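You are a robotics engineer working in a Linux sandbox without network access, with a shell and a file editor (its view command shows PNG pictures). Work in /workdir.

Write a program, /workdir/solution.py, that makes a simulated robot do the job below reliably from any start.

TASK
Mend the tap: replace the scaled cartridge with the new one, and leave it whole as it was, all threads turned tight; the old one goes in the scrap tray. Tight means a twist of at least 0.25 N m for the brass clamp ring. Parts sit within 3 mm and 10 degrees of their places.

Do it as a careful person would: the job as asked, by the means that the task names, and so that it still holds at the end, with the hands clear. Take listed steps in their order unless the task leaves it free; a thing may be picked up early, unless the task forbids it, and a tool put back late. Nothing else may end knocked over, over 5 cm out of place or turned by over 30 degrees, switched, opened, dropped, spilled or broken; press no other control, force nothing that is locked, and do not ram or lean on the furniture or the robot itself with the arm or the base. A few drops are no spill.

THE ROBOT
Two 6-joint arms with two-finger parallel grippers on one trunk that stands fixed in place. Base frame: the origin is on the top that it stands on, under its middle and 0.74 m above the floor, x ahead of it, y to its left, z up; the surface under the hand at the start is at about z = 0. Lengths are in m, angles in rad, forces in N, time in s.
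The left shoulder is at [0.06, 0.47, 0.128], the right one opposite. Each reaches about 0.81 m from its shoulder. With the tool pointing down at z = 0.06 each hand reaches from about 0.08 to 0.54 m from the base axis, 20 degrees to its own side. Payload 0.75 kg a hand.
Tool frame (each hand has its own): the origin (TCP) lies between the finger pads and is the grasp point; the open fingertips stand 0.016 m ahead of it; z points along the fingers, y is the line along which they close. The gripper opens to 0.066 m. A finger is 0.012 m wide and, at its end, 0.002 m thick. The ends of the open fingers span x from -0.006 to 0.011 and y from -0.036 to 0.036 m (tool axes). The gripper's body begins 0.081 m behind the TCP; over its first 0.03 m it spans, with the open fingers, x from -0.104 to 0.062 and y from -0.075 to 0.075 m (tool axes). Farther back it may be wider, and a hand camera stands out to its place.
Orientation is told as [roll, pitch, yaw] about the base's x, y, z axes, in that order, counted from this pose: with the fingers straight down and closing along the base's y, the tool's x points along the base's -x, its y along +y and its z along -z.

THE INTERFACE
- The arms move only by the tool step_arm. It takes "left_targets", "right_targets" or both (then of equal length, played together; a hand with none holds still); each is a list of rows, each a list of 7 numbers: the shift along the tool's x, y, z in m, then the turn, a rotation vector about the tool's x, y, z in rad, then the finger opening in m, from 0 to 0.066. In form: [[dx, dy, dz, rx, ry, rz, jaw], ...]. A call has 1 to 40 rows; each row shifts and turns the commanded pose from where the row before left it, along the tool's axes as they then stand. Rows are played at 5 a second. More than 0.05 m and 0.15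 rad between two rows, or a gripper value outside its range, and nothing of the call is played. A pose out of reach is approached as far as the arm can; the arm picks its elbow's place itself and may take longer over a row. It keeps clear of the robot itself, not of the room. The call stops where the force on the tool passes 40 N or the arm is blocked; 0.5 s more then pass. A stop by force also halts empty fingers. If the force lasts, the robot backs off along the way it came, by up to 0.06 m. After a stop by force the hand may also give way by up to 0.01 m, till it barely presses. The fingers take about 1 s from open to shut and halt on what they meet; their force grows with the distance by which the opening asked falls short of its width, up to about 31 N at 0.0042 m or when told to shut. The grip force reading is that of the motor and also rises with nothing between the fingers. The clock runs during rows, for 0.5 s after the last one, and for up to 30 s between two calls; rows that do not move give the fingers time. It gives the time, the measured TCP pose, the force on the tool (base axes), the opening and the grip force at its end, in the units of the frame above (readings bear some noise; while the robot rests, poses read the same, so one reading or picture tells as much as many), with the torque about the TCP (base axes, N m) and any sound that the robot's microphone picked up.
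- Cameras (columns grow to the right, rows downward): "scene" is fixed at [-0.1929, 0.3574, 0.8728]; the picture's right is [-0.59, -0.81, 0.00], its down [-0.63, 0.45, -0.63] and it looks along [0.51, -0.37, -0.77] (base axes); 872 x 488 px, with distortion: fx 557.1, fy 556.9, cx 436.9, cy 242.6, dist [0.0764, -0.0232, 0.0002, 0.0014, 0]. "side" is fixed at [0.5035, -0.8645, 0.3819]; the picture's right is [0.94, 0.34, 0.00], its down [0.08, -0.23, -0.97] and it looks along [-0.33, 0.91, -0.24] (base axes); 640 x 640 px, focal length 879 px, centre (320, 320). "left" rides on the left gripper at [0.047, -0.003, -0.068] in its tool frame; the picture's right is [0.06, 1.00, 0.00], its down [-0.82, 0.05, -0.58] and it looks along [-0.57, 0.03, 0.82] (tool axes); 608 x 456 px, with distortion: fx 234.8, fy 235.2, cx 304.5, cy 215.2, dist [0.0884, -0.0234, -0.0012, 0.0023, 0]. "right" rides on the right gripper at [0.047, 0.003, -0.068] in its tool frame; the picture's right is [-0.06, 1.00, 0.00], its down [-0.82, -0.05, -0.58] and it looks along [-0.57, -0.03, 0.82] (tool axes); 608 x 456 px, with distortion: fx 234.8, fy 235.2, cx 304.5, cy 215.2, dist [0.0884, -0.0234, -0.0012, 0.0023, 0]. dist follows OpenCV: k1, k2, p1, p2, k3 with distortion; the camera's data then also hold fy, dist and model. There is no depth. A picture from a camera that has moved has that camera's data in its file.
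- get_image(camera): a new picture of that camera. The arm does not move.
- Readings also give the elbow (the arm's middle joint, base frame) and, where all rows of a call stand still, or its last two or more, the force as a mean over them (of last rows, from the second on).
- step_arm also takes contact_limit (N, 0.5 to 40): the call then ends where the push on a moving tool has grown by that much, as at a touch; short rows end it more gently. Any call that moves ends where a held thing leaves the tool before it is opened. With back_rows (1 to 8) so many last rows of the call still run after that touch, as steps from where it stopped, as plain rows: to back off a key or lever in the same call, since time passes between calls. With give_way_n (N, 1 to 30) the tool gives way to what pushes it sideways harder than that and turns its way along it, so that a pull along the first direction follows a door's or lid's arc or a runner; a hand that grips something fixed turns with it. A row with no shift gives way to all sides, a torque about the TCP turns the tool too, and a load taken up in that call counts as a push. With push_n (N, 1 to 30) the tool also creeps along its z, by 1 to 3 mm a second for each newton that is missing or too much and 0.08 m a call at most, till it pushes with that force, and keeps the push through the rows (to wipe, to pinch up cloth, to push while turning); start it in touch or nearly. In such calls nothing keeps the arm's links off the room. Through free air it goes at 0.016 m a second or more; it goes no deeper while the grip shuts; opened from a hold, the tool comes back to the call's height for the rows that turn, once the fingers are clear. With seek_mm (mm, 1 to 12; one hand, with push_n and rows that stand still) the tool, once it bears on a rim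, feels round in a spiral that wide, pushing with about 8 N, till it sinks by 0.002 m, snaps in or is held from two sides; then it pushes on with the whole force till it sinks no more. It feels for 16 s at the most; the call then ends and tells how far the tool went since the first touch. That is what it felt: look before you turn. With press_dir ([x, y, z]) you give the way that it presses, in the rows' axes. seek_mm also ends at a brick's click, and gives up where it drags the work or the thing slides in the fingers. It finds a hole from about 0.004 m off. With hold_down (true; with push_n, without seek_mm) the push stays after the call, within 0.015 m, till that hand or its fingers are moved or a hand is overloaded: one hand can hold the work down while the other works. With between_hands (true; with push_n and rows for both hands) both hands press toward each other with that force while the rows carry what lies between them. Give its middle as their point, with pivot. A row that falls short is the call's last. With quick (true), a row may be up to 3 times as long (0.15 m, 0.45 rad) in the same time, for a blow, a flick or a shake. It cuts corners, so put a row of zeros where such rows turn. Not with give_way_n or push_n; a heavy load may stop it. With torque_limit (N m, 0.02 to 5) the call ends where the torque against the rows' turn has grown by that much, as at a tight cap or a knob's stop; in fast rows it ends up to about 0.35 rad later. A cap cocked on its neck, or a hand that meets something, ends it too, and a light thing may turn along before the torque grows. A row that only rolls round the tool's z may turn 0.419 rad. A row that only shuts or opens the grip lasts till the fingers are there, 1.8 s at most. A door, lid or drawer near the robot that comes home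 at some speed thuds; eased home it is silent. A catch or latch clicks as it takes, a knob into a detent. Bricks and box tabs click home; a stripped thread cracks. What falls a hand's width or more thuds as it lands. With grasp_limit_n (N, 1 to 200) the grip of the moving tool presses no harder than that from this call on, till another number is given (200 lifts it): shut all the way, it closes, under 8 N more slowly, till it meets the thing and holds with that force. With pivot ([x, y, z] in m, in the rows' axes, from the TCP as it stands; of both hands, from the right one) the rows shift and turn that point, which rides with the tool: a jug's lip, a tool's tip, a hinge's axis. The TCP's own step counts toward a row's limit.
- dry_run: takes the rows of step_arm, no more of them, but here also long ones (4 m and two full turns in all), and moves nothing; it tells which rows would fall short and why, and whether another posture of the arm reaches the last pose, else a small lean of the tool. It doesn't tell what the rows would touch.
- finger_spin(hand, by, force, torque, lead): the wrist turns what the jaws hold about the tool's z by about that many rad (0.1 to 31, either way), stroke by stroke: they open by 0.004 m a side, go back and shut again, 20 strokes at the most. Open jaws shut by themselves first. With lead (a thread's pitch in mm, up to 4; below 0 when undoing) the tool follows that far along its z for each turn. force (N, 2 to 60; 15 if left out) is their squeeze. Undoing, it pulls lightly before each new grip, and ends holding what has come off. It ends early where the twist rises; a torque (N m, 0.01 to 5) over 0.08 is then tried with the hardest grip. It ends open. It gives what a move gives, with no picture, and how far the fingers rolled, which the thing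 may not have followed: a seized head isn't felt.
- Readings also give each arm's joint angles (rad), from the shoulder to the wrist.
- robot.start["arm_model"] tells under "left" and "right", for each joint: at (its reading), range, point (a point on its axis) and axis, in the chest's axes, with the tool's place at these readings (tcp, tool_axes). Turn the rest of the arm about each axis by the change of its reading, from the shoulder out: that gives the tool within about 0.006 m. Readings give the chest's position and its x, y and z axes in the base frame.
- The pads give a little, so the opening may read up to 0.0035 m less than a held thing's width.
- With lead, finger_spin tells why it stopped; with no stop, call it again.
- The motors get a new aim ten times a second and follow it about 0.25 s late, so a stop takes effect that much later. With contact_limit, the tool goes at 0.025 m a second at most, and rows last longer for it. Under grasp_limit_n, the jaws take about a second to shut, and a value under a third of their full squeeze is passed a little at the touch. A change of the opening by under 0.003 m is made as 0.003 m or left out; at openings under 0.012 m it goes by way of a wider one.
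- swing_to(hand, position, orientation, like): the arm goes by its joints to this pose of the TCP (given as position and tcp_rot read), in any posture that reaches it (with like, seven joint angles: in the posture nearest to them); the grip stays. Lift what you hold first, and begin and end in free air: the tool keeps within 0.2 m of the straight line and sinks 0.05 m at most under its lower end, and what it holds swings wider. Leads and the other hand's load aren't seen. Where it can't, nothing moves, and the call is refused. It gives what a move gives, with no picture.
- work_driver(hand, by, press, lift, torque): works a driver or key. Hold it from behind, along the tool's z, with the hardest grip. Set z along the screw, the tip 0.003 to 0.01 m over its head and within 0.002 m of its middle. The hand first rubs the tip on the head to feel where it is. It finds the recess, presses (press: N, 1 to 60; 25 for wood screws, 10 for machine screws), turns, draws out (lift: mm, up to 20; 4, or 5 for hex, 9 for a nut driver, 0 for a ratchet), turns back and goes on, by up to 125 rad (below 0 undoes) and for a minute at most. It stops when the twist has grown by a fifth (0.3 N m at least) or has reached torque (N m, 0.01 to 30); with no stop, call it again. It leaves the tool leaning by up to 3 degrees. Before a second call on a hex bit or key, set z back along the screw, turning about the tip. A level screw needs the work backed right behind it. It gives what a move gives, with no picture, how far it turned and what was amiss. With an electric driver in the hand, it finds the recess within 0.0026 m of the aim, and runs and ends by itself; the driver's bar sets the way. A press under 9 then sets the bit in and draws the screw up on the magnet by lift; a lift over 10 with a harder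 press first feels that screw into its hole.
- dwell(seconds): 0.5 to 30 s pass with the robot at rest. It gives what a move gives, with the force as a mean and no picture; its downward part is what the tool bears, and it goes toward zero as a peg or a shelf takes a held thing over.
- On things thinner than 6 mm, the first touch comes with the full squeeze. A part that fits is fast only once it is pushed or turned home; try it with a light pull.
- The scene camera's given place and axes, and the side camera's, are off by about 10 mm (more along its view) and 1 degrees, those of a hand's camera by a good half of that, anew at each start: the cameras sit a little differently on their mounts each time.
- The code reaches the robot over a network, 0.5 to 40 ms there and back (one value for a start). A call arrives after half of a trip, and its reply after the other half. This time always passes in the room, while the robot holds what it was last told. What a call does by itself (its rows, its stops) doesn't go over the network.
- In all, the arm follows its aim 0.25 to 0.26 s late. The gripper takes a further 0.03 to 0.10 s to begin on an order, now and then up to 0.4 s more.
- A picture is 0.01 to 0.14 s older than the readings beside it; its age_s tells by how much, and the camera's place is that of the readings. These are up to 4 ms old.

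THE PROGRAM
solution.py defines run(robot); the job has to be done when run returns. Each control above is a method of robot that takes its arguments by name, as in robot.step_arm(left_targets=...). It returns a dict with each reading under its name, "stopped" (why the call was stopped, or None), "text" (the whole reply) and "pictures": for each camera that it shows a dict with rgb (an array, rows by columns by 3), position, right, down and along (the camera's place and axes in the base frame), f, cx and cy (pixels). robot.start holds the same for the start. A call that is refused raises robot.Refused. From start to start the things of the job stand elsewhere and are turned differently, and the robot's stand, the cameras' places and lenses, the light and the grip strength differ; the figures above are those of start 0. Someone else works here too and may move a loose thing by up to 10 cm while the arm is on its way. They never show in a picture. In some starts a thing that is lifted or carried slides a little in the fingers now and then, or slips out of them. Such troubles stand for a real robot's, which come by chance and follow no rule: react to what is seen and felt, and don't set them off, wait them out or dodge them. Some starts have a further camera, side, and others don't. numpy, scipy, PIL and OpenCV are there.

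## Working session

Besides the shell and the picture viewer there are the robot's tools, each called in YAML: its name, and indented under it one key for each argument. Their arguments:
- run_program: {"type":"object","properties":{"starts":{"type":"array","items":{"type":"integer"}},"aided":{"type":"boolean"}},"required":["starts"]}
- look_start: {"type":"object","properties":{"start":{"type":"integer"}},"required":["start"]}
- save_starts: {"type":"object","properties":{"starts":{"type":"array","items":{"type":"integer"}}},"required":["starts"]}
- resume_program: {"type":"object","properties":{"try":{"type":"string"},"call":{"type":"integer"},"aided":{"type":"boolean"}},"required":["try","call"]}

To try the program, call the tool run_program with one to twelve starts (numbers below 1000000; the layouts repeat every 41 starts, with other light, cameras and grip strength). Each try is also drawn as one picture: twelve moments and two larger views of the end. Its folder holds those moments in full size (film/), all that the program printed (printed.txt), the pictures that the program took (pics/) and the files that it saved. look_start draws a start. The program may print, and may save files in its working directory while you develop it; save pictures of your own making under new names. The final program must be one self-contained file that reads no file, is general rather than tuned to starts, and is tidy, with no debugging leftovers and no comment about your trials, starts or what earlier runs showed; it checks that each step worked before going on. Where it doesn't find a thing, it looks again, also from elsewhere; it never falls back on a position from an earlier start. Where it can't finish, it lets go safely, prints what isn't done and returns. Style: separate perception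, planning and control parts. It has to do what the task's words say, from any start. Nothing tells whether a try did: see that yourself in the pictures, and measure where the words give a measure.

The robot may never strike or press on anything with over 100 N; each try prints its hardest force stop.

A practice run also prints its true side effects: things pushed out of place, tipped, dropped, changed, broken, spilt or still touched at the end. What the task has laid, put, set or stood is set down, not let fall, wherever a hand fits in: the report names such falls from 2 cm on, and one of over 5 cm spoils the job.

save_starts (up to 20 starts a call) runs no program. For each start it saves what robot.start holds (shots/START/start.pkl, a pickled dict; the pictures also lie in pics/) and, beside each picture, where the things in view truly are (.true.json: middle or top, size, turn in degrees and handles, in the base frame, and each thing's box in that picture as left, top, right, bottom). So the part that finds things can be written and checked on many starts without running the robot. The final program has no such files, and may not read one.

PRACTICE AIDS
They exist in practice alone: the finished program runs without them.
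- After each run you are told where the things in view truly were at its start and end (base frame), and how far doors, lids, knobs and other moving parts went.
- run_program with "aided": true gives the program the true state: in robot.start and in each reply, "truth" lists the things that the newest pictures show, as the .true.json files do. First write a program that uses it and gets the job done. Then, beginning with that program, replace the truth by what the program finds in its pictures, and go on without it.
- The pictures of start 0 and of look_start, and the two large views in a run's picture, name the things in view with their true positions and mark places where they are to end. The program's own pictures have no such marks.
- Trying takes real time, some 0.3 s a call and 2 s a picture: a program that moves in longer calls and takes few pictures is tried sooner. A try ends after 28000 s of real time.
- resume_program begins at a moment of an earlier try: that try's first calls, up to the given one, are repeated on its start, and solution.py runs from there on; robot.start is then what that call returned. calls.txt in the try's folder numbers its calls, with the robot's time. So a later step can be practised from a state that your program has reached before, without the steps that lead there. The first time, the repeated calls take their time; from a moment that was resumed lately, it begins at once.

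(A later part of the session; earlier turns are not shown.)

```bash
cd /workdir && cat src/5*
```

```text
# ---------------------------------------------------------------------------------------------
# Control
# ---------------------------------------------------------------------------------------------

Shot = namedtuple('Shot', 'data reading opening')


class Arm:
    """One arm with its gripper and camera, steered by its true joint angles.

    A joint's true angle is its reading plus an offset. The command has to lead the reading by a
    bias, which bears the weight, and by a trail in the way the joint moves, which overcomes its
    friction. Both are learnt on the go.
    """
    STIFFNESS = np.array([43, 265, 227, 10, 37, 10.4])          # N m per rad
    TRAILS = DEG * np.array([0.13, 1.0, 0.45, 0.12, 0.3, 0.3])

    def __init__(self, robot, side):
        start = robot.start
        self.robot, self.side = robot, side
        self.kinematics = Kinematics(start['arm_model'][side], frame_of_axes(start['chest position'], start['chest axes']))
        self.offsets, self.biases, self.trails = np.zeros(6), np.zeros(6), self.TRAILS
        self.jaw, self.table_colour, self.heard = OPEN, None, ''
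        self.grip = None                          # the grip under way
        self.gate = None                          # the pose by which it has to leave the other hand
        self.pinched, self.load = None, None      # the part between the fingers, and the part once it is carried
        self._read(start)
        camera = start['pictures'][side]
        self.mount = inverse(self.read_pose) @ frame_of_axes(
            camera['position'], [camera[key] for key in ('right', 'down', 'along')])
        self._command_anew()

    @property
    def joints(self):
        return self.reading + self.offsets

    @property
    def pose(self):
        return self.kinematics.forward(self.joints)

    @property
    def rolled(self):
        """How far the wrist is rolled from its middle, anticlockwise as seen from behind."""
        return -np.sign(self.kinematics.axes[5] @ self.kinematics.tool[:3, 2]) * self.joints[5]

    @property
    def points(self):
        """Points all over the hand and its load, in the tool frame."""
        return np.vstack([hand_skin(OPEN), *([transform(inverse(self.grip.pose), self.load.skin)] if self.load else [])])

    def shoot(self):
        return Shot(self.robot.get_image(camera=self.side)['pictures'][self.side], self.reading, self.opening)

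    def picture(self, shot):
        tool = self.kinematics.forward(shot.reading + self.offsets)
        picture = Picture(shot.data, tool @ self.mount, self.table_colour)
        picture.blank_fingers(tool, shot.opening)
        return picture

    def look(self):
        return self.picture(self.shoot())

    def _read(self, reply):
        axes = Rotation.from_euler('xyz', reply[self.side + '_tcp_rot']).as_matrix()
        self.read_pose = frame(reply[self.side + '_position'], axes @ HAND_DOWN[:3, :3])
        self.reading = self.kinematics.inverse(self.read_pose)
        self.opening, self.twist = reply[self.side + '_width'], reply[self.side + '_moment'][2]
        self.heard += reply.get('heard') or ''
        if self.load:
            self.load.pose = self.pose @ inverse(self.grip.pose)
        return reply

    def _command_anew(self):
        """Makes the commanded pose known again; rows only tell how it changes."""
        self.command, self.biases = self.read_pose, self.biases * [0, 1, 0, 0, 0, 0]
        angles = Rotation.from_matrix((self.command @ HAND_DOWN)[:3, :3]).as_euler('xyz')
        with suppress(self.robot.Refused):
            self._read(self.robot.swing_to(hand=self.side, position=self.command[:3, 3].tolist(),
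                                           orientation=angles.tolist()))

    def _rows(self, start, poses):
        rows = []
        for pose in poses:
            step = twist_of(inverse(start) @ pose)
            only_rolls = norm(step[[0, 1, 3, 4]]) < 1e-9
            count = int(max(norm(step[:3]) / 0.049, norm(step[3:]) / (0.41 if only_rolls else 0.149))) + 1
            stages = [between(start, pose, k / count) for k in range(count + 1)]
            rows += [[*twist_of(inverse(a) @ b).round(9).tolist(), float(self.jaw)] for a, b in zip(stages, stages[1:])]
            start = pose
        return rows

    def _play(self, poses, **options):
        """Commands these poses, a row each, and tells whether all were played."""
        rows, self.command = self._rows(self.command, poses), poses[-1]
        for first in range(0, len(rows), 40):
            reply = self._read(self.robot.step_arm(**{self.side + '_targets': rows[first:first + 40]}, **options))
            slipped = self.pinched and ('left the tool' in (reply['stopped'] or '') or not self._pinching())
            if slipped or reply['stopped'] or 'out of reach' in reply['text']:
                self._command_anew()
                if slipped:
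                    part, self.pinched, self.load = self.pinched, None, None
                    part.fall()
                    raise Trouble(f'the {part.name} slipped out of the fingers')
                return False
        return True

    def _pinching(self):
        return -5 * MM < self.opening - self.grip.width < 6 * MM

    def _follow(self, path, force=np.zeros(3), slack=0.25 * MM):
        """Follows a path of true joint angles, pressing with a force on what it meets.

        A joint with no more to do than the slack is left to its friction. Gives the way each
        joint was last driven, or None if the arm was stopped.
        """
        least = slack / np.maximum(norm(self.kinematics.levers(path[-1])), 0.08)
        idle = np.all(np.abs(np.array(path) - self.joints) < least, axis=0)
        here, senses, commands = self.joints, np.zeros(6), []
        for joints in path:
            joints = np.where(idle, self.joints, joints)
            moves = np.abs(joints - here) > 0.2 * least
            senses, here = np.where(moves, np.sign(joints - here), senses), np.where(moves, joints, here)
            load = self.kinematics.levers(joints) @ force / self.STIFFNESS
            command = joints - self.offsets + self.biases + senses * self.trails + load
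            commands.append(self.kinematics.forward(np.clip(command, *(self.kinematics.limits + (DEG, -DEG)).T)))
        return senses if self._play(commands + commands[-1:]) else None

    def move(self, pose, speed=0.15, **options):
        """Goes straight to the pose through free air."""
        self.trace(path_between(self.kinematics, self.joints, self.kinematics.inverse(pose), speed), **options)

    def swing(self, pose):
        """Goes to the pose by turning all joints evenly, which suits a wide turn of the hand."""
        goal = self.kinematics.inverse(pose)
        self.trace(np.linspace(self.joints, goal, int(np.abs(goal - self.joints).max() / 0.06) + 2)[1:])

    def trace(self, path, **options):
        """Follows a path of joint angles through free air, and learns from where it ends."""
        start = self.joints
        senses = self._follow(path, **options)
        if senses is None:
            raise Trouble(f'the {self.side} arm was stopped on its way')
        surprise = self.kinematics.inverse(self.command) - self.reading - self.biases - senses * self.trails
        surprise = np.clip(surprise * np.abs(senses), -DEG, DEG)
        self.biases = self.biases + 0.45 * surprise
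        growth = 0.1 * senses * surprise * (np.abs(self.joints - start) > DEG)
        self.trails = np.clip(self.trails + growth, 0.6 * self.TRAILS, 1.5 * self.TRAILS)

    def settle(self, pose, within=0.8 * MM, tries=5):
        """Goes to the pose through free air and corrects till it is there; its height matters less."""
        for _ in range(tries):
            miss = twist_of(inverse(pose) @ self.pose)[3:] * 0.05, (self.pose - pose)[:3, 3] * [1, 1, 0.4]
            if max(map(norm, miss)) < within:
                return
            self.move(pose, 0.08, slack=0.6 * within)

    def press(self, pose, force=np.zeros(3), speed=0.03):
        """Goes toward the pose and ends up pressing with the force, if something is in the way."""
        self._follow(path_between(self.kinematics, self.joints, self.kinematics.inverse(pose), speed), force)

    def relax(self):
        """Stops pressing and leaves all joints to their friction."""
        self._follow([self.joints])

    def drive(self, goal, most):
        """Goes straight up or down to the goal, pressing ever harder where it sticks, up to a force.

        It ends at a snap. Tells whether it got there.
        """
        sense, force, self.heard = np.sign((goal - self.pose)[2, 3]), 0, ''
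        left = abs((goal - self.pose)[2, 3])
        while left > 0.7 * MM and force <= most and 'snap' not in self.heard:
            self.press(raised(goal, -sense * max(left - 4 * MM, -MM)), sense * force * Z)
            before, left = left, sense * (goal - self.pose)[2, 3]
            force += 4 * (before - left < MM)
        return left <= 0.7 * MM or 'snap' in self.heard

    def open_for(self, grip):
        """Has the fingers open for a grip during the next move."""
        self.grip, self.jaw = grip, grip.opening

    def pinch(self, part):
        """Shuts the fingers on the part."""
        self._set_fingers(0)
        if not self._pinching():
            part.doubt = NEARBY
            raise Trouble(f'the fingers missed the {part.name}')
        self.pinched = part

    def hold(self, part):
        """Takes the part up as the load; the fingers bring it to their middle."""
        self.pinch(part)
        pose = inverse(part.pose) @ self.pose
        aside = transform(inverse(pose) @ self.grip.pose, PINCH[2] * Z)[1]
        self.load, self.grip = part, self.grip._replace(pose=pose @ frame(aside * Y))

    def let_go(self):
        self.pinched = self.load = None
        self._set_fingers(self.grip.opening)

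    def _set_fingers(self, opening):
        self.relax()
        self.jaw = opening
        self._play([self.command] * 2)

    def withdraw(self, distance=45 * MM):
        """Lets go and backs off along the fingers."""
        if self.jaw == 0:
            self.let_go()
        self.grip = None
        self.move(backed_off(self.kinematics, self.pose, distance), 0.08)

    def roll(self, angle, rise=0.0, step=0.4, **options):
        """Rolls the wrist alone, anticlockwise as seen from behind, while it draws back by the rise."""
        count = int(abs(angle) / step) + 1
        return self._play([self.command @ upright(-rise * share * Z, -angle * share)
                           for share in np.arange(1, count + 1) / count], **options)


class Team:
    """The two arms. One keeps out of the way while the other works."""

    def __init__(self, robot, bench):
        self.bench, self.arms = bench, [Arm(robot, 'left'), Arm(robot, 'right')]
        bench.shoulders = [arm.kinematics.shoulder for arm in self.arms]

    def nearest(self, point):
        return min(self.arms, key=lambda arm: norm(point - arm.kinematics.shoulder))

    def other(self, arm):
        return self.arms[arm is self.arms[0]]

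    def go(self, arm, pose):
        """Takes the other arm out of the way and this one to the pose."""
        self.rest(self.other(arm))
        self.travel(arm, pose)

    def hover(self, arm, pose, height):
        """Brings the tool to rest straight above the pose."""
        above = leaned_into_reach(arm.kinematics, raised(pose, height))
        self.travel(arm, above)
        arm.settle(above, 2 * MM)

    def rest(self, arm):
        pose = rest_pose(arm.kinematics)
        if norm((pose - arm.pose)[:3, 3]) > 0.04:
            self.travel(arm, pose)

    def meet(self, arm, pose):
        """Swings the arm from its rest to a little behind a pose in mid-air."""
        self.rest(arm)
        arm.gate = pose @ frame(-0.1 * Z)
        arm.swing(arm.gate)

    def travel(self, arm, pose):
        """Takes the arm to the pose, over whatever stands on the table."""
        kinematics, gait = arm.kinematics, LADEN if arm.load else EMPTY
        if arm.gate is not None:
            gate, arm.gate = arm.gate, None
            arm.swing(gate)
            arm.swing(rest_pose(kinematics))
        first, *way = route(kinematics, Relief(self.bench, arm.load), arm.pose, pose, arm.points, gait)
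        for leg in (path_between(kinematics, arm.joints, first, gait.speed), way,
                    path_between(kinematics, way[-1], kinematics.inverse(pose), min(gait.speed, 0.08))):
            step = twist_of(inverse(arm.pose) @ kinematics.forward(leg[-1]))
            if norm(step[:3]) + 0.1 * norm(step[3:]) > 3 * MM:
                arm.trace(leg)


class Scout:
    """Takes the cameras round and keeps the beliefs about the bench up to date."""
    WORK_AREA = (GRID[..., 0] > 0.03) & (GRID[..., 0] < 0.52) & (np.abs(GRID[..., 1]) < 0.58)

    def __init__(self, team):
        self.team, self.bench, self.surveys, self.searches = team, team.bench, 0, 0

    def survey(self):
        """Looks over the table, calibrates the arms on the tap and finds the other things."""
        bench, arms = self.bench, self.team.arms
        shots = self._look_over_table()
        for arm in arms:
            arm.table_colour = find_table_colour([shot.data for shot in shots[arm]])
            mount, score = find_mount([shot.data for shot in shots[arm]], arm.mount, arm.table_colour)
            if score < 0.6:
                raise Trouble(f'the {arm.side} camera does not make out its fingers')
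            arm.mount = mount
        fit = best_of(sight_tap(arm.picture(shot)) for arm in arms for shot in shots[arm])
        if fit.score < 0.45:
            raise Trouble('the tap is not to be seen')
        taps = [self._calibrate(arm, levelled(fit.pose, DOTS_ON_TAP), shots[arm]) for arm in arms]
        angles, taps, miss = align([arm.kinematics for arm in arms], taps)
        if miss > 8:
            raise Trouble('the arms see the tap in different places')
        for arm, angle in zip(arms, angles):
            arm.offsets[0] += angle
        bench.put_whole_tap(between(*taps, 0.5))
        pictures = [arm.picture(shot).without(WHOLE_TAP[1:], bench.tap.pose) for arm in arms for shot in shots[arm]]
        for thing in (bench.tray, bench.board, bench.new):
            fit = rummage(pictures, thing, self.WORK_AREA)
            if fit.score > FOUND:
                thing.pose, thing.doubt = fit.pose, CLOSE
        bench.clear = clear_table(pictures, [thing for thing in bench.things if thing.pose is not None])

    def _look_over_table(self):
        shots = {arm: [] for arm in self.team.arms}
        for arm in self.team.arms:
            arm.jaw = OPEN
            for pose in vantage_points(arm.kinematics, self.surveys % 3):
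                self.team.go(arm, pose)
                shots[arm].append(arm.shoot())
        self.surveys += 1
        return shots

    def _calibrate(self, arm, tap, shots):
        """Sets the arm's offsets and gives the tap's pose as it sees it. Adds its shots to the others."""
< truncated lines 318-371 >
...                  bench.move(thing, last)
        if thing.doubt:
            raise Trouble(f'the {thing.name} is not to be found')

    def _look_round(self, point, distance):
        """Pictures of a point from several sides, by the nearer arm and, if need be, the other one."""
        nearest, pictures = self.team.nearest(point), []
        self.searches += 1
        for arm in (nearest, self.team.other(nearest)):
            arm.jaw = OPEN
            with suppress(NoWay):
                for pose in views_of(arm.kinematics, Relief(self.bench), point, distance, (0, 0.35, -0.35)[self.searches % 3]):
                    with suppress(NoWay):
                        self.team.go(arm, pose)
                        pictures.append(arm.look())
            if len(pictures) > 2:
                break
        return pictures

    def _search(self, thing, reach, region):
        """Looks for a thing from high up, and tells whether something like it shows."""
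        if reach == ANYWHERE:
            pictures = [arm.picture(shot) for arm, shots in self._look_over_table().items() for shot in shots]
        else:
            place = thing.centre * [1, 1, 0]
            pictures, region = self._look_round(place, 0.2 + 0.4 * reach), region & (norm(GRID - place) < reach + 0.08)
        fit = locate(pictures, self.bench, thing, region) if pictures else best_of([])
        if fit.score > FOUND:
            self.bench.move(thing, fit.pose)
        return fit.score > FOUND

    def _study(self, thing):
        """Looks at a thing from close by; that ends the doubt about it or else adds to it."""
        bench = self.bench
        pictures = self._look_round(transform(thing.pose, thing.heart), 0.05 + 0.6 * np.ptp(thing.skin[:, :2], axis=0).max())
        fit = study(pictures, bench, thing) if pictures else best_of([])
        if fit.score < FOUND:
            thing.doubt = max(thing.doubt, NEARBY)
            return
        bench.move(thing, fit.pose)
        thing.doubt = 0
        bench.clear |= widened(footprint(transform(thing.pose, thing.skin)), 25 * MM) > 0
        if thing in bench.parts and bench.is_on_tap(thing):
            bench.put_on_tap(thing)


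class Porter:
    """Picks parts up, carries them and sets them down."""

    def __init__(self, scout):
        self.scout, self.team, self.bench = scout, scout.team, scout.bench

    def fetch(self, part, grips, goals, most_lean=60 * DEG):
        """Takes the part in a grip that suits a goal, standing it up first if need be. Gives the arm."""
        for _ in range(3):
            arm = self._take(part, grips, lambda arm, relief: self._delivering(arm, relief, goals(), most_lean))
            if arm:
                return arm
            self.park(part)
        raise NoWay(f'no grip on the {part.name} suits its goal')

    def park(self, part):
        """Stands the part on the table, by way of the other hand if it has to be turned over."""
        def standing_up(arm, relief):
            return self._delivering(arm, relief, self._parking(arm, relief, part, part.rests[:1]), 50 * DEG)

        def handing_over(arm, _):
            giver, taker = arm.kinematics, self.team.other(arm).kinematics
            return lambda grip, _: 0 if plan_handover(giver, taker, part, grip).grip else np.inf

        arm = self._take(part, all_grips(part), standing_up)
        if not arm:
            giver = self._take(part, all_grips(part), handing_over)
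            if not giver:
                part.doubt = NEARBY
                raise NoWay(f'the {part.name} cannot be gripped where it is')
            arm = self._hand_over(giver)
        self.put_aside(arm)

    @staticmethod
    def _delivering(arm, relief, goals, most_lean):
        return lambda grip, bound: plan_delivery(arm.kinematics, relief, grip, goals, most_lean, bound).cost

    def _parking(self, arm, relief, part, rests):
        tap = self.bench.tap.pose[:3, 3]
        user = self.team.nearest(self.bench.tray.centre if part is self.bench.old and not self.bench.tray.doubt else tap)
        return parking_goals(arm.kinematics, relief, part, rests, tap - 0.18 * outward(user.kinematics, tap))

    def _take(self, part, grips, sequel):
        """Grips the part by the cheaper of the arms' plans and pulls it off the tap. Gives the arm, if any."""
        self.scout.find(part)
        relief = Relief(self.bench, part)
        plans = {arm: plan_pick(arm.kinematics, relief, part, grips, sequel(arm, relief)) for arm in self.team.arms}
        arm = min(plans, key=lambda arm: plans[arm].cost)
        grip = plans[arm].grip
        if grip is None:
            return None
        arm.open_for(grip)
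        self.bench.snags.append(part.pose @ grip.pose)
        self.team.go(arm, backed_off(arm.kinematics, part.pose @ grip.pose))
        for _ in range(2):
            self.scout.check(arm, part)
            arm.settle(part.pose @ grip.pose)
        arm.hold(part)
        self.bench.snags.pop()
        if part in self.bench.riders:
            self.pull_off(arm)
        return arm

    def pull_off(self, arm):
        """Pulls the load clear of the tap. If it sticks, it is left as it was."""
        part, tool, pose = arm.load, arm.pose, arm.load.pose
        self.bench.riders.remove(part)
        if not arm.drive(raised(tool, max(part.entry - self.bench.height_of(part), 0) + 5 * MM), part.pull):
            arm.press(tool)
            arm.withdraw()
            part.pose = pose
            self.bench.riders.append(part)
            raise Trouble(f'the {part.name} does not come off')

    def _hand_over(self, giver):
        """Passes the load to the other hand in mid-air. Gives that arm."""
        part, taker = giver.load, self.team.other(giver)
        _, grip, pose = plan_handover(giver.kinematics, taker.kinematics, part, giver.grip)
        if grip is None:
            raise Trouble(f'the {part.name} cannot be turned over')
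        self.team.meet(giver, pose @ giver.grip.pose)
        giver.move(pose @ giver.grip.pose, LADEN.speed)
        self.scout.look_past_load(giver)
        taker.open_for(grip)
        self.team.meet(taker, part.pose @ grip.pose)
        for back in (45 * MM, 0, 0):
            fit = refit_offered([taker.look()], part)
            if fit.score < FOUND:
                raise Trouble(f'the {taker.side} camera does not make out the {part.name}')
            part.pose = fit.pose
            taker.settle(part.pose @ grip.pose @ frame(-back * Z), 1.2 * MM)
        taker.hold(part)
        giver.withdraw(0.1)
        return taker

    def choose_goal(self, arm, goals):
        """The pose of the cheapest goal for the load."""
        goal = plan_delivery(arm.kinematics, Relief(self.bench, arm.load), arm.grip, goals).pose
        if goal is None:
            raise NoWay(f'there is no place to put the {arm.load.name}')
        return goal

    def peek(self, arm, goal, height):
        """Carries the load to where the camera sees the place of its goal."""
        self.team.go(arm, peeking(arm.kinematics, Relief(self.bench, arm.load), goal @ arm.grip.pose, height))

    def put_aside(self, arm):
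        """Sets the load down where there is room; from a little higher if the fingers are in the way."""
        goals = self._parking(arm, Relief(self.bench, arm.load), arm.load, arm.load.rests)
        goal = self.choose_goal(arm, goals + [Goal(cost + 8, raised(pose, 8 * MM)) for cost, pose in goals])
        self.team.go(arm, raised(goal @ arm.grip.pose, 25 * MM))
        self.scout.look_past_load(arm)
        self.set_down(arm, goal)

    def set_down(self, arm, goal):
        part, tool = arm.load, goal @ arm.grip.pose
        self.team.hover(arm, tool, 22 * MM)
        arm.settle(raised(tool, 8 * MM), 1.5 * MM)
        arm.press(raised(tool, -2 * MM))
        arm.let_go()
        part.pose = frame((part.pose - goal)[:3, 3] * [1, 1, 0]) @ goal
        arm.withdraw()
        self.scout.check(arm, part)


class Fitter:
    """The work on the tap. Each public method can be begun again after trouble."""
    HARDEST = 32                                  # N, for pushing a part home
    SWEEP = 162 * DEG                             # the wrist's roll to either side in a stroke
    RISE = 1.5 * MM * SWEEP / np.pi               # of the clamp ring in a stroke
    THREAD = 5 * MM                               # its rise till it is free

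    def __init__(self, porter):
        self.porter, self.scout, self.team, self.bench = porter, porter.scout, porter.team, porter.bench

    def take_off(self, part):
        self.scout.find(part)
        if part is self.bench.ring and part in self.bench.riders:
            self.porter.put_aside(self._unscrew())
        elif part.centre[2] > LOW_TRAVEL:
            self.porter.park(part)

    def scrap(self, part):
        """Sets the part down in the tray."""
        tray = self.bench.tray

        def goals():
            return [Goal(3 * rank, pose) for rank, rest in enumerate(part.rests)
                    for pose in spun_round(tray.pose[:3, 3] * [1, 1, 0] + TRAY_FLOOR * Z, rest)]

        self.scout.find(tray)
        try:
            arm = self.porter.fetch(part, all_grips(part), goals)
        except NoWay:
            if self.bench.is_in_tray(part):
                return
            raise
        goal, planned = self.porter.choose_goal(arm, goals()), tray.centre
        self.porter.peek(arm, goal, 70 * MM)
        self.scout.check(arm, tray)
        self.porter.set_down(arm, frame((tray.centre - planned) * [1, 1, 0]) @ goal)

    def fit(self, part):
        """Slides the part onto the tap and presses it home; all but the cartridge snap in."""
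        (arm, aim), snaps = self._slide_on(part), part is not self.bench.new
        for twist in np.array([0, 4, -4, 8, -8, 12, -12]) * DEG:
            arm.drive(raised(turn(twist * Z, part.centre) @ aim, -3 * MM), self.HARDEST if snaps else part.drag)
            if 'snap' in arm.heard:
                break
            arm.relax()
            if not snaps and self.bench.height_of(part) < 2 * MM:
                break
        else:
            raise Trouble(f'the {part.name} does not go home')
        self._leave_on_tap(arm)

    def fit_ring(self):
        ring = self.bench.ring
        self.scout.find(ring)
        if ring not in self.bench.riders or self.bench.height_of(ring) > ring.well_on:
            arm, aim = self._slide_on(ring)
            arm.drive(aim, 0)
            self._leave_on_tap(arm)
        self._tighten(self._screw_down())

    def clear_hands(self):
        """Leaves the hands empty and clear, without letting anything fall."""
        for arm in sorted(self.team.arms, key=lambda arm: arm.load is not None):
            if arm.load and self.bench.is_on_tap(arm.load):
                self._leave_on_tap(arm)
            elif arm.load:
                self.porter.put_aside(arm)
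            elif arm.grip:
                arm.withdraw()

    def _slide_on(self, part):
        """Brings the part well onto the tap. Gives the arm and the tool's pose with the part home."""
        bench = self.bench
        arm = self.porter.fetch(part, body_grips(part, part.tap_hold), lambda: [Goal(0, bench.seat(part))], 22 * DEG)
        top = max(solid.vertices[:, 2].max() for solid in bench.tap_shape()) - part.seat[2, 3]
        self.porter.peek(arm, bench.seat(part), top + 25 * MM)
        self.scout.check(arm, bench.tap)
        home = bench.seat(part) @ arm.grip.pose
        self.team.hover(arm, home, top + 10 * MM)
        for hop in hops():
            aim = frame(hop) @ home
            arm.settle(raised(aim, part.entry + 4 * MM))
            if arm.drive(raised(aim, part.well_on), part.drag):
                return arm, aim
        arm.move(raised(home, part.entry + 4 * MM), 0.05)
        raise Trouble(f'the {part.name} does not go on')

    def _leave_on_tap(self, arm):
        part = arm.load
        arm.relax()
        arm.let_go()
        self.bench.put_on_tap(part)
        arm.withdraw()
        self.scout.check(arm, part)

    def _ring_pose(self, arm, roll):
        ring = self.bench.ring
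        return hand_pose(arm.kinematics, transform(ring.pose, ring.tap_hold * Z), roll=roll, in_tool=PINCH[2] * Z)

    def _reach_ring(self, roll):
        ring, tap = self.bench.ring, self.bench.tap
        self.scout.find(tap)
        arm = self.team.nearest(tap.centre)
        arm.open_for(Grip(0, inverse(ring.pose) @ self._ring_pose(arm, roll), 2 * ring.radius))
        self.team.go(arm, backed_off(arm.kinematics, self._ring_pose(arm, roll)))
        for _ in range(2):
            self.scout.check(arm, tap)
            arm.settle(self._ring_pose(arm, roll))
        return arm

    def _regrip_ring(self, arm, roll):
        """Opens the fingers, rolls the wrist back and pinches the ring again."""
        if arm.jaw == 0:
            arm.let_go()
            arm.roll(roll - arm.rolled)
            arm.settle(self._ring_pose(arm, roll), 1.2 * MM)
        arm.pinch(self.bench.ring)

    def _unscrew(self):
        """Undoes the clamp ring and lifts it off. Gives the arm."""
        bench, ring = self.bench, self.bench.ring
        arm = self._reach_ring(-self.SWEEP)
        for _ in range(max(2, int((self.THREAD - bench.height_of(ring)) / self.RISE) + 1)):
            self._regrip_ring(arm, -self.SWEEP)
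            arm.roll(2 * self.SWEEP, self.RISE)
            ring.pose = raised(ring.pose, min(self.RISE, self.THREAD - bench.height_of(ring)))
        arm.hold(ring)
        self.porter.pull_off(arm)
        return arm

    def _screw_down(self):
        """Turns the clamp ring till it is snug. Gives the arm."""
        bench, ring = self.bench, self.bench.ring
        arm = self._reach_ring(self.SWEEP)
        for _ in range(8):
            self._regrip_ring(arm, self.SWEEP)
            arm.press(raised(arm.pose, -MM), -3 * Z)
            snug = not arm.roll(-2 * self.SWEEP, -self.RISE, step=0.1, torque_limit=0.25)
            share = (self.SWEEP - arm.rolled) / (2 * self.SWEEP)
            ring.pose = raised(ring.pose, -min(share * self.RISE, bench.height_of(ring)))
            if snug and bench.height_of(ring) > self.THREAD / 2:
                arm.withdraw()
                self.porter.put_aside(self._unscrew())
                raise Trouble('the clamp ring binds in the thread')
            if snug:
                ring.pose = raised(ring.pose, -bench.height_of(ring))
                return arm
        raise Trouble('the clamp ring does not take the thread')

    def _tighten(self, arm):
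        """Turns on till the twist is well above what is asked for, friction in the wrist included."""
        self._regrip_ring(arm, 0)
        peak = 0
        for _ in range(30):
            arm.roll(-1.5 * DEG)
            peak = max(peak, arm.twist)
            if peak > 0.62:
                break
        arm.withdraw()
        if peak < 0.48:
            raise Trouble('the clamp ring does not get tight')
```

```bash
cd /workdir && sed -n 312,378p src/5*; cat src/6*; cat src/4*
```

```text
                shots[arm].append(arm.shoot())
        self.surveys += 1
        return shots

    def _calibrate(self, arm, tap, shots):
        """Sets the arm's offsets and gives the tap's pose as it sees it. Adds its shots to the others."""
        views, sightings = list(views_of_tap(arm.kinematics, tap, (self.surveys - 1) % 3)), []
        self.team.go(arm, views[0])
        for index, pose in enumerate(views):
            if index:
                arm.move(pose)
            shots.append(arm.shoot())
            picture = arm.picture(shots[-1])
            fit = sight_tap(picture)
            if fit.score > 0.5:
                sightings.append(sighting(arm.reading, picture, fit))
            if index >= 6 and len(sightings) >= 5:
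                offsets, mount, seen, agreeing = calibrate(arm.kinematics, arm.mount, sightings, tap)
                if agreeing >= (6 if index < 12 else 5):
                    arm.offsets, arm.mount = offsets, mount
                    return seen
        raise Trouble(f'the {arm.side} arm could not be calibrated')

    def check(self, arm, thing):
        """Looks whether a thing is where it is believed to be, and corrects the belief."""
        bench, picture = self.bench, self.look_past_load(arm)
        thing = bench.tap if thing in bench.riders else thing
        fit = refit_in_place([picture], bench, thing, thing.pose)
        if fit.score < FOUND:
            thing.doubt = CLOSE
            raise Trouble(f'the {thing.name} is not where it was')
        bench.move(thing, fit.pose)

    def look_past_load(self, arm):
        """A picture without the load, whose place in the fingers is checked on the way."""
        picture, part = arm.look(), arm.load
        if not part:
            return picture
        part.pose = refit_held(picture, part, arm.pose).pose
        arm.grip = arm.grip._replace(pose=inverse(part.pose) @ arm.pose)
        return picture.without(part.shape, part.pose)

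    def distrust_tap(self):
        """Has the tap looked at again before it is next used."""
        self.bench.tap.doubt = max(self.bench.tap.doubt, CLOSE)

    def find(self, thing):
        """Makes sure of a thing's pose, searching ever wider for it. A part is found after the tap."""
        bench, last, untried = self.bench, thing.pose, True
        bench.riders = [part for part in bench.riders if not part.doubt]
        if thing in bench.parts:
            self.find(bench.tap)
        if thing.doubt == CLOSE:
            self._study(thing)
        for reach, fringe in ((NEARBY, 0), (NEARBY, 25 * MM), (FAR, 0), (ANYWHERE, 25 * MM), (ANYWHERE, 0.2)):
            if 0 < thing.doubt <= reach and self._search(thing, reach, untried & (depth_in(~bench.clear) <= fringe)):
                self._study(thing)
                if thing.doubt:
                    untried = untried & (norm((GRID - thing.centre)[..., :2]) > 12 * MM)
                    bench.move(thing, last)
        if thing.doubt:
            raise Trouble(f'the {thing.name} is not to be found')

    def _look_round(self, point, distance):
        """Pictures of a point from several sides, by the nearer arm and, if need be, the other one."""
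        nearest, pictures = self.team.nearest(point), []
        self.searches += 1


# ---------------------------------------------------------------------------------------------
# The job
# ---------------------------------------------------------------------------------------------

ATTEMPTS = 7


def persist(step, fitter, refusal):
    """Carries out a step, beginning it again after trouble. Tells whether it came off."""
    for _ in range(ATTEMPTS):
        try:
            fitter.clear_hands()
            step()
            return True
        except (Trouble, refusal) as trouble:
            print(f'Trouble: {trouble}.')
            fitter.scout.distrust_tap()
    return False


def run(robot):
    bench = Bench()
    team = Team(robot, bench)
    scout = Scout(team)
    fitter = Fitter(Porter(scout))
    steps = [('survey the table', scout.survey),
             ('take off the lever', lambda: fitter.take_off(bench.lever)),
             ('take off the dome', lambda: fitter.take_off(bench.dome)),
             ('take off the clamp ring', lambda: fitter.take_off(bench.ring)),
             ('put the scaled cartridge in the scrap tray', lambda: fitter.scrap(bench.old)),
             ('fit the new cartridge', lambda: fitter.fit(bench.new)),
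             ('screw the clamp ring tight', fitter.fit_ring),
             ('fit the dome', lambda: fitter.fit(bench.dome)),
             ('fit the lever', lambda: fitter.fit(bench.lever))]
    while steps and persist(steps[0][1], fitter, robot.Refused):
        del steps[0]
    persist(lambda: [team.rest(arm) for arm in team.arms], fitter, robot.Refused)
    print('Not done: ' + '; '.join(name for name, _ in steps) + '.' if steps else 'The tap is mended.')


# ---------------------------------------------------------------------------------------------
# Planning
# ---------------------------------------------------------------------------------------------

ROW_TIME = 0.2
LEAST_BEND = 0.3                                  # of the elbow
JOINT_MARGIN = 6 * DEG
TRUNK, SHOULDER = 0.03, 0.09                      # their radii
MEETING = np.array([0.22, 0, 0.3])                # where one hand passes a part to the other
LOW_TRAVEL = 0.085                                # above any loose part
TALL = 0.28


def in_reach(kinematics, pose, bend=LEAST_BEND):
    joints = kinematics.inverse(pose)
    low, high = kinematics.limits.T
    return (joints[2] > bend and abs(joints[3]) < 110 * DEG and joints[4] > 20 * DEG
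            and np.all((joints > low + JOINT_MARGIN) & (joints < high - JOINT_MARGIN)))


def outward(kinematics, point):
    """The level direction from the shoulder to the point."""
    return unit((point - kinematics.shoulder) * [1, 1, 0])


def hand_pose(kinematics, point, lean=0.0, roll=0.0, sideways=0.0, in_tool=(0, 0, 0)):
    """The tool's pose with a point of its own frame at the given point.

    The fingers point down, leaning away from the shoulder and sideways, and the wrist is rolled
    anticlockwise from its middle.
    """
    out = outward(kinematics, point)
    axes = (rotation(np.arctan2(out[1], out[0]) * Z) @ rotation(sideways * X) @ rotation(-lean * Y)
            @ rotation(roll * Z) @ HAND_DOWN[:3, :3])
    return frame(point - axes @ in_tool, axes)


def leaned_into_reach(kinematics, pose, point=None, bend=LEAST_BEND):
    """The pose, leaned outward about a point no more than the arm needs to reach it."""
    point = pose[:3, 3] if point is None else point
    axis = np.cross(outward(kinematics, point), Z)
    for lean in np.arange(0, 80, 2) * DEG:
        leaned = turn(axis * lean, point) @ pose
        if kinematics.inverse(leaned)[2] > bend:
            return leaned
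    raise NoWay('a place is out of reach')


def path_between(kinematics, start, end, speed):
    """Joint angles, row by row, along a straight line; the wrist rolls within its range."""
    first, last = (kinematics.forward(np.r_[joints[:5], 0]) for joints in (start, end))
    step = twist_of(inverse(first) @ last)
    count = int(max(norm(step[:3]) / (speed * ROW_TIME), (norm(step[3:]) + abs(end[5] - start[5])) / 0.11)) + 1
    even = np.arange(1, count + 1) / count
    shares = (even + even**2 * (3 - 2 * even)) / 2
    return [np.r_[kinematics.inverse(between(first, last, share))[:5], start[5] + share * (end[5] - start[5])]
            for share in shares]


def rest_pose(kinematics):
    return next(vantage_points(kinematics, 0))


def vantage_points(kinematics, attempt):
    """Poses high over the arm's half of the table; other ones for each attempt."""
    side = np.sign(kinematics.shoulder[1])
    for y, lean, roll in ((0.42, 0, 0), (0.42, 0, 110), (0.42, 0, -110), (0.17, 0, -110), (0.17, 25, 0), (0.17, 0, 110)):
        point = np.array([0.255 - 0.03 * attempt, side * (y + 0.03 * attempt), 0.32])
        yield leaned_into_reach(kinematics, hand_pose(kinematics, point, lean * DEG, side * (roll + 25 * attempt) * DEG))


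def views_of_tap(kinematics, tap, attempt):
    """Poses from which the camera sees the lever's dots and the plate, with the wrist well varied."""
    point = transform(tap, 0.11 * Z)
    for lean, sideways, roll in DEG * np.array([
            (0, 0, -120), (15, 0, -60), (10, 18, -20), (0, 0, 20), (10, -18, 60), (0, 0, 110), (20, 10, 145),
            (15, 15, 80), (-10, -10, 0), (10, -15, -40), (10, 15, -90), (15, -10, -145),
            (20, -15, 120), (0, 10, 45), (20, 5, -110), (0, -10, -75)]):
        pose = hand_pose(kinematics, point, lean, roll * (1 - 0.1 * attempt), sideways, in_tool=MM * np.array([12, 0, 135]))
        yield leaned_into_reach(kinematics, pose, point, bend=0.45)


def views_of(kinematics, relief, point, distance, twist):
    """Poses with the point in clear view beyond the fingertips, from five sides."""
    leans = np.array([0, 20, -20, 40, -40]) * DEG
    ways = sorted(product(np.arange(0, 0.2, 0.015), leans, leans), key=lambda way: way[0] + 0.15 * np.hypot(*way[1:]))
    for roll in np.arange(-2, 3) * 70 * DEG + twist:
        for extra, lean, sideways in ways:
            pose = hand_pose(kinematics, point, lean, roll, sideways, in_tool=(0.01, 0, distance + extra))
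            pose = leaned_into_reach(kinematics, pose, point)
            if in_reach(kinematics, pose) and relief.gap(kinematics, pose, hand_skin(OPEN), wide=True) > 0.015:
                yield pose
                break


def backed_off(kinematics, tool, distance=45 * MM):
    return leaned_into_reach(kinematics, tool @ frame(-distance * Z))


def peeking(kinematics, relief, tool, height):
    """The tool raised and set aside, so that the camera sees past its load to the place below."""
    for shift in (45 * MM, 30 * MM, 15 * MM, 0):
        pose = leaned_into_reach(kinematics, frame(height * Z - shift * unit(tool[:3, 0] * [1, 1, 0])) @ tool)
        if relief.gap(kinematics, pose, hand_skin(OPEN), wide=True) > 0.005:
            break
    return pose


class Relief:
    """How high each cell of the table is built up. Unknown things are taken to be tall, and to lean back."""

    def __init__(self, bench, leave_out=None):
        front = np.maximum.accumulate(np.where(bench.clear, GRID[..., 0], -1), axis=0)
        heights = np.where(bench.clear, 0, widened(np.minimum(1.7 * (GRID[..., 0] - front), TALL), 12 * MM))
        heights[norm(GRID) < TRUNK] = 1
        for shoulder in bench.shoulders:
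            heights[norm((GRID - shoulder)[..., :2]) < SHOULDER] = TALL
        for thing in bench.things:
            if thing.pose is not None and thing is not leave_out:
                points = transform(thing.pose, thing.skin)
                np.maximum.at(heights, cells_of(points), points[:, 2])
        self.exact = cv2.morphologyEx(heights, cv2.MORPH_CLOSE, None)
        self.wide, self.snags = widened(self.exact, 12 * MM), bench.snags

    def gap(self, kinematics, tool, points, wide=False):
        """How far the forearm and these points of the tool frame stay above everything."""
        joints = kinematics.chain(kinematics.inverse(tool))[1]
        points = np.vstack([transform(tool, points), np.linspace(joints[2], joints[4], 20) - 0.05 * Z])
        return np.min(points[:, 2] - (self.wide if wide else self.exact)[cells_of(points)])


# How the hand travels: its speed, how far it stays above the table and above things, and its
# rise in a row. A load is carried slowly and no higher than it has to be.
Gait = namedtuple('Gait', 'speed height margin climb')
EMPTY, LADEN = Gait(0.12, LOW_TRAVEL, 12 * MM, 0), Gait(0.06, 0, 18 * MM, 16 * MM)


def route(kinematics, relief, start, goal, points, gait):
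    """Joint angles, row by row, from above the start to above the goal, that keep these points of the tool frame clear."""
    def lack(pose):
        return max(gait.height - transform(pose, points)[:, 2].min(),
                   gait.margin - relief.gap(kinematics, pose, points, wide=True))

    low, high = sorted([start[2, 3], goal[2, 3]])
    ends = [kinematics.like(raised(pose, low - pose[2, 3]), kinematics.inverse(pose)) for pose in (start, goal)]
    path = [ends[0], *path_between(kinematics, *ends, gait.speed)]
    track = list(map(kinematics.forward, path))
    rows = np.arange(len(track))
    slopes = gait.climb * np.maximum(np.abs(rows - rows[:, None]) - 1, 0)
    for detour in np.outer((0, 0.05, 0.1), np.sin(np.pi * rows / rows[-1])):
        needs = np.r_[start[2, 3], np.zeros(len(rows) - 2), goal[2, 3]]
        with suppress(NoWay):
            while needs.max() < high + 0.32:
                heights = np.max(needs - slopes, 1)
                way = [leaned_into_reach(kinematics, frame((ahead, 0, height - pose[2, 3])) @ pose)
                       for pose, ahead, height in zip(track, detour, heights)]
                lacks = np.array(list(map(lack, way)))
                if lacks.max() <= 0:
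                    return list(map(kinematics.like, way, path))
                needs = np.where(lacks > 0, heights + lacks + 2 * MM, needs)
    raise NoWay('there is no clear way')


class Grip(namedtuple('Grip', 'cost pose width spare', defaults=[18 * MM])):
    """The tool's pose in a part's frame, the part's width there, and how much wider the fingers open."""

    @property
    def opening(self):
        return min(OPEN, self.width + self.spare)

    @property
    def skin(self):
        return hand_skin(self.opening)


# A goal is a pose for a part with its cost; a plan adds the grip and all the costs of the way.
Goal = namedtuple('Goal', 'cost pose')
Plan = namedtuple('Plan', 'cost grip pose')


def cheapest(options):
    return min(options, key=lambda option: option.cost, default=Plan(np.inf, None, None))


def grips_at(part, site, cost):
    """The grips from all round a site."""
    for pitch in np.arange(-180, 180, 10) * DEG:
        pose = site.pose @ turn(pitch * Y) @ HAND_DOWN @ frame(-PINCH)
        x, y, z = transform(inverse(pose), part.skin).T
        bulge = np.abs(y[(np.abs(x - PINCH[0]) < 11 * MM) & (z < 17 * MM)]).max() - site.width / 2
        if bulge < 4 * MM and z.min() > -55 * MM:
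            yield Grip(cost + (bulge > 0.5 * MM) + 8 * max(x.max() - part.radius, 0) + 3 * np.abs(y).max(), pose, site.width)


@cache
def body_grips(part, hold):
    return [grip for azimuth in np.arange(0, 360, 15) * DEG
            for grip in grips_at(part, Site(upright(hold * Z, azimuth), 2 * part.radius), 0)]


@cache
def all_grips(part):
    """All the ways to grip a part; each also with the mere fingertips and little room to spare."""
    grips = [grip for hold in sorted({part.table_hold, part.tap_hold}) for grip in body_grips(part, hold)]
    grips += [grip for site in part.sites for grip in grips_at(part, site, 2 + 30 * norm(site.pose[:3, 3] - part.heart))]
    return grips + [Grip(grip.cost + 1.5, grip.pose @ frame(-4 * MM * Z), grip.width, 9 * MM) for grip in grips]


def slant(tool):
    """The cost of the tool's lean; it counts double where the fingers do not close level."""
    return (lean_of(tool @ HAND_DOWN)**2 + tool[2, 1]**2) / (30 * DEG)**2


def strain(kinematics, relief, tool, points):
    """The cost of holding the tool there; it is infinite out of reach or too close to something."""
    if not (in_reach(kinematics, tool) and in_reach(kinematics, raised(tool, 35 * MM))
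            and relief.gap(kinematics, tool, points) > 1.5 * MM):
        return np.inf
    snags = sum(norm(twist_of(inverse(tool) @ snag) * np.repeat([25, 1], 3)) < 0.5 for snag in relief.snags)
    cramped = relief.gap(kinematics, tool, points, wide=True) < 0
    return slant(tool) + 0.06 * kinematics.inverse(tool)[5]**2 + 0.5 * cramped + snags


def plan_delivery(kinematics, relief, grip, goals, most_lean=np.pi, bound=np.inf):
    """The cheapest goal for a part in this grip; those that cannot beat the bound are passed over."""
    best = cheapest([])
    for cost, pose in goals:
        if lean_of(pose @ grip.pose @ HAND_DOWN) <= most_lean and cost + slant(pose @ grip.pose) < min(best.cost, bound, 20):
            best = cheapest([best, Plan(cost + strain(kinematics, relief, pose @ grip.pose, grip.skin), grip, pose)])
    return best


def plan_pick(kinematics, relief, part, grips, sequel):
    """The cheapest grip on the part where it lies. The sequel gives the cost of what follows, up to a bound."""
    best = cheapest([])
    for grip in sorted(grips, key=lambda grip: grip.cost + slant(part.pose @ grip.pose)):
        if grip.cost + slant(part.pose @ grip.pose) >= min(best.cost, 10):
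            break
        cost = grip.cost + strain(kinematics, relief, part.pose @ grip.pose, grip.skin)
        if cost < best.cost:
            best = cheapest([best, Plan(cost + sequel(grip, best.cost - cost), grip, part.pose)])
    return best


@cache
def standing_grips(part):
    """The grips in which a part can be stood on the table, the cheapest first."""
    grips = [grip._replace(cost=grip.cost + slant(part.rests[0] @ grip.pose)) for grip in all_grips(part)]
    return sorted((grip for grip in grips
                   if grip.cost < 5 and transform(part.rests[0] @ grip.pose, grip.skin)[:, 2].min() > 2.5 * MM),
                  key=lambda grip: grip.cost)


def plan_handover(giver, taker, part, held):
    """A pose in mid-air at which the taker gets a grip on the part that can stand it up."""
    hand, across = KDTree(transform(held.pose, held.skin)), unit(taker.shoulder - giver.shoulder)
    best = cheapest([])
    for grip in standing_grips(part):
        if grip.cost + 1.5 >= best.cost:
            break
        if np.isfinite(hand.query(transform(grip.pose, grip.skin), distance_upper_bound=9 * MM)[0]).any():
            continue
        facing = Rotation.align_vectors([across], [(held.pose - grip.pose)[:3, 2]])[0].as_matrix()
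        for spin in np.arange(0, 360, 15) * DEG:
            pose = frame(MEETING, rotation(spin * across) @ facing) @ frame(-part.middle)
            hands = (giver, pose @ held.pose), (taker, pose @ grip.pose)
            total = grip.cost + 0.15 * sum(slant(tool) for _, tool in hands)
            if total < best.cost and all(in_reach(arm, tool @ frame(-back * Z)) for arm, tool in hands for back in (0, 0.1)):
                best = Plan(total, grip, pose)
    return best


def spun_round(point, pose):
    return [upright(point, yaw) @ pose for yaw in np.arange(0, 360, 30) * DEG]


def parking_goals(kinematics, relief, part, rests, wish):
    """Ways to lay the part on the table with room all round it, close to a wished place."""
    room, headroom = depth_in(relief.exact < 2 * MM), depth_in(relief.exact < LOW_TRAVEL)
    span = norm((GRID - kinematics.shoulder)[..., :2])
    handy = (span > 0.2) & (span < 0.5) & (GRID[..., 0] > 0.08) & (norm(GRID) > 0.16)
    costs = np.where(handy, 50 * np.maximum(0.065 - room, 0) + 30 * np.maximum(0.12 - headroom, 0)
                     + 5 * norm(GRID - wish), np.inf)
    goals = []
    for _ in range(4):
        cell = np.unravel_index(np.argmin(costs), costs.shape)
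        goals += [Goal(costs[cell] + 6 * (rank > 0), pose)
                  for rank, rest in enumerate(rests) for pose in spun_round(GRID[cell], rest)
                  if room[cells_of(transform(pose, part.skin))].min() > 0.02]
        costs[norm(GRID - GRID[cell]) < 0.05] = np.inf
    return goals


def hops():
    """Level offsets at which to try a fit, the nearest first."""
    yield np.zeros(3)
    for radius, count in ((1.4 * MM, 6), (2.8 * MM, 10)):
        for angle in np.arange(count) * 2 * np.pi / count:
            yield radius * rotation(angle * Z) @ X
```

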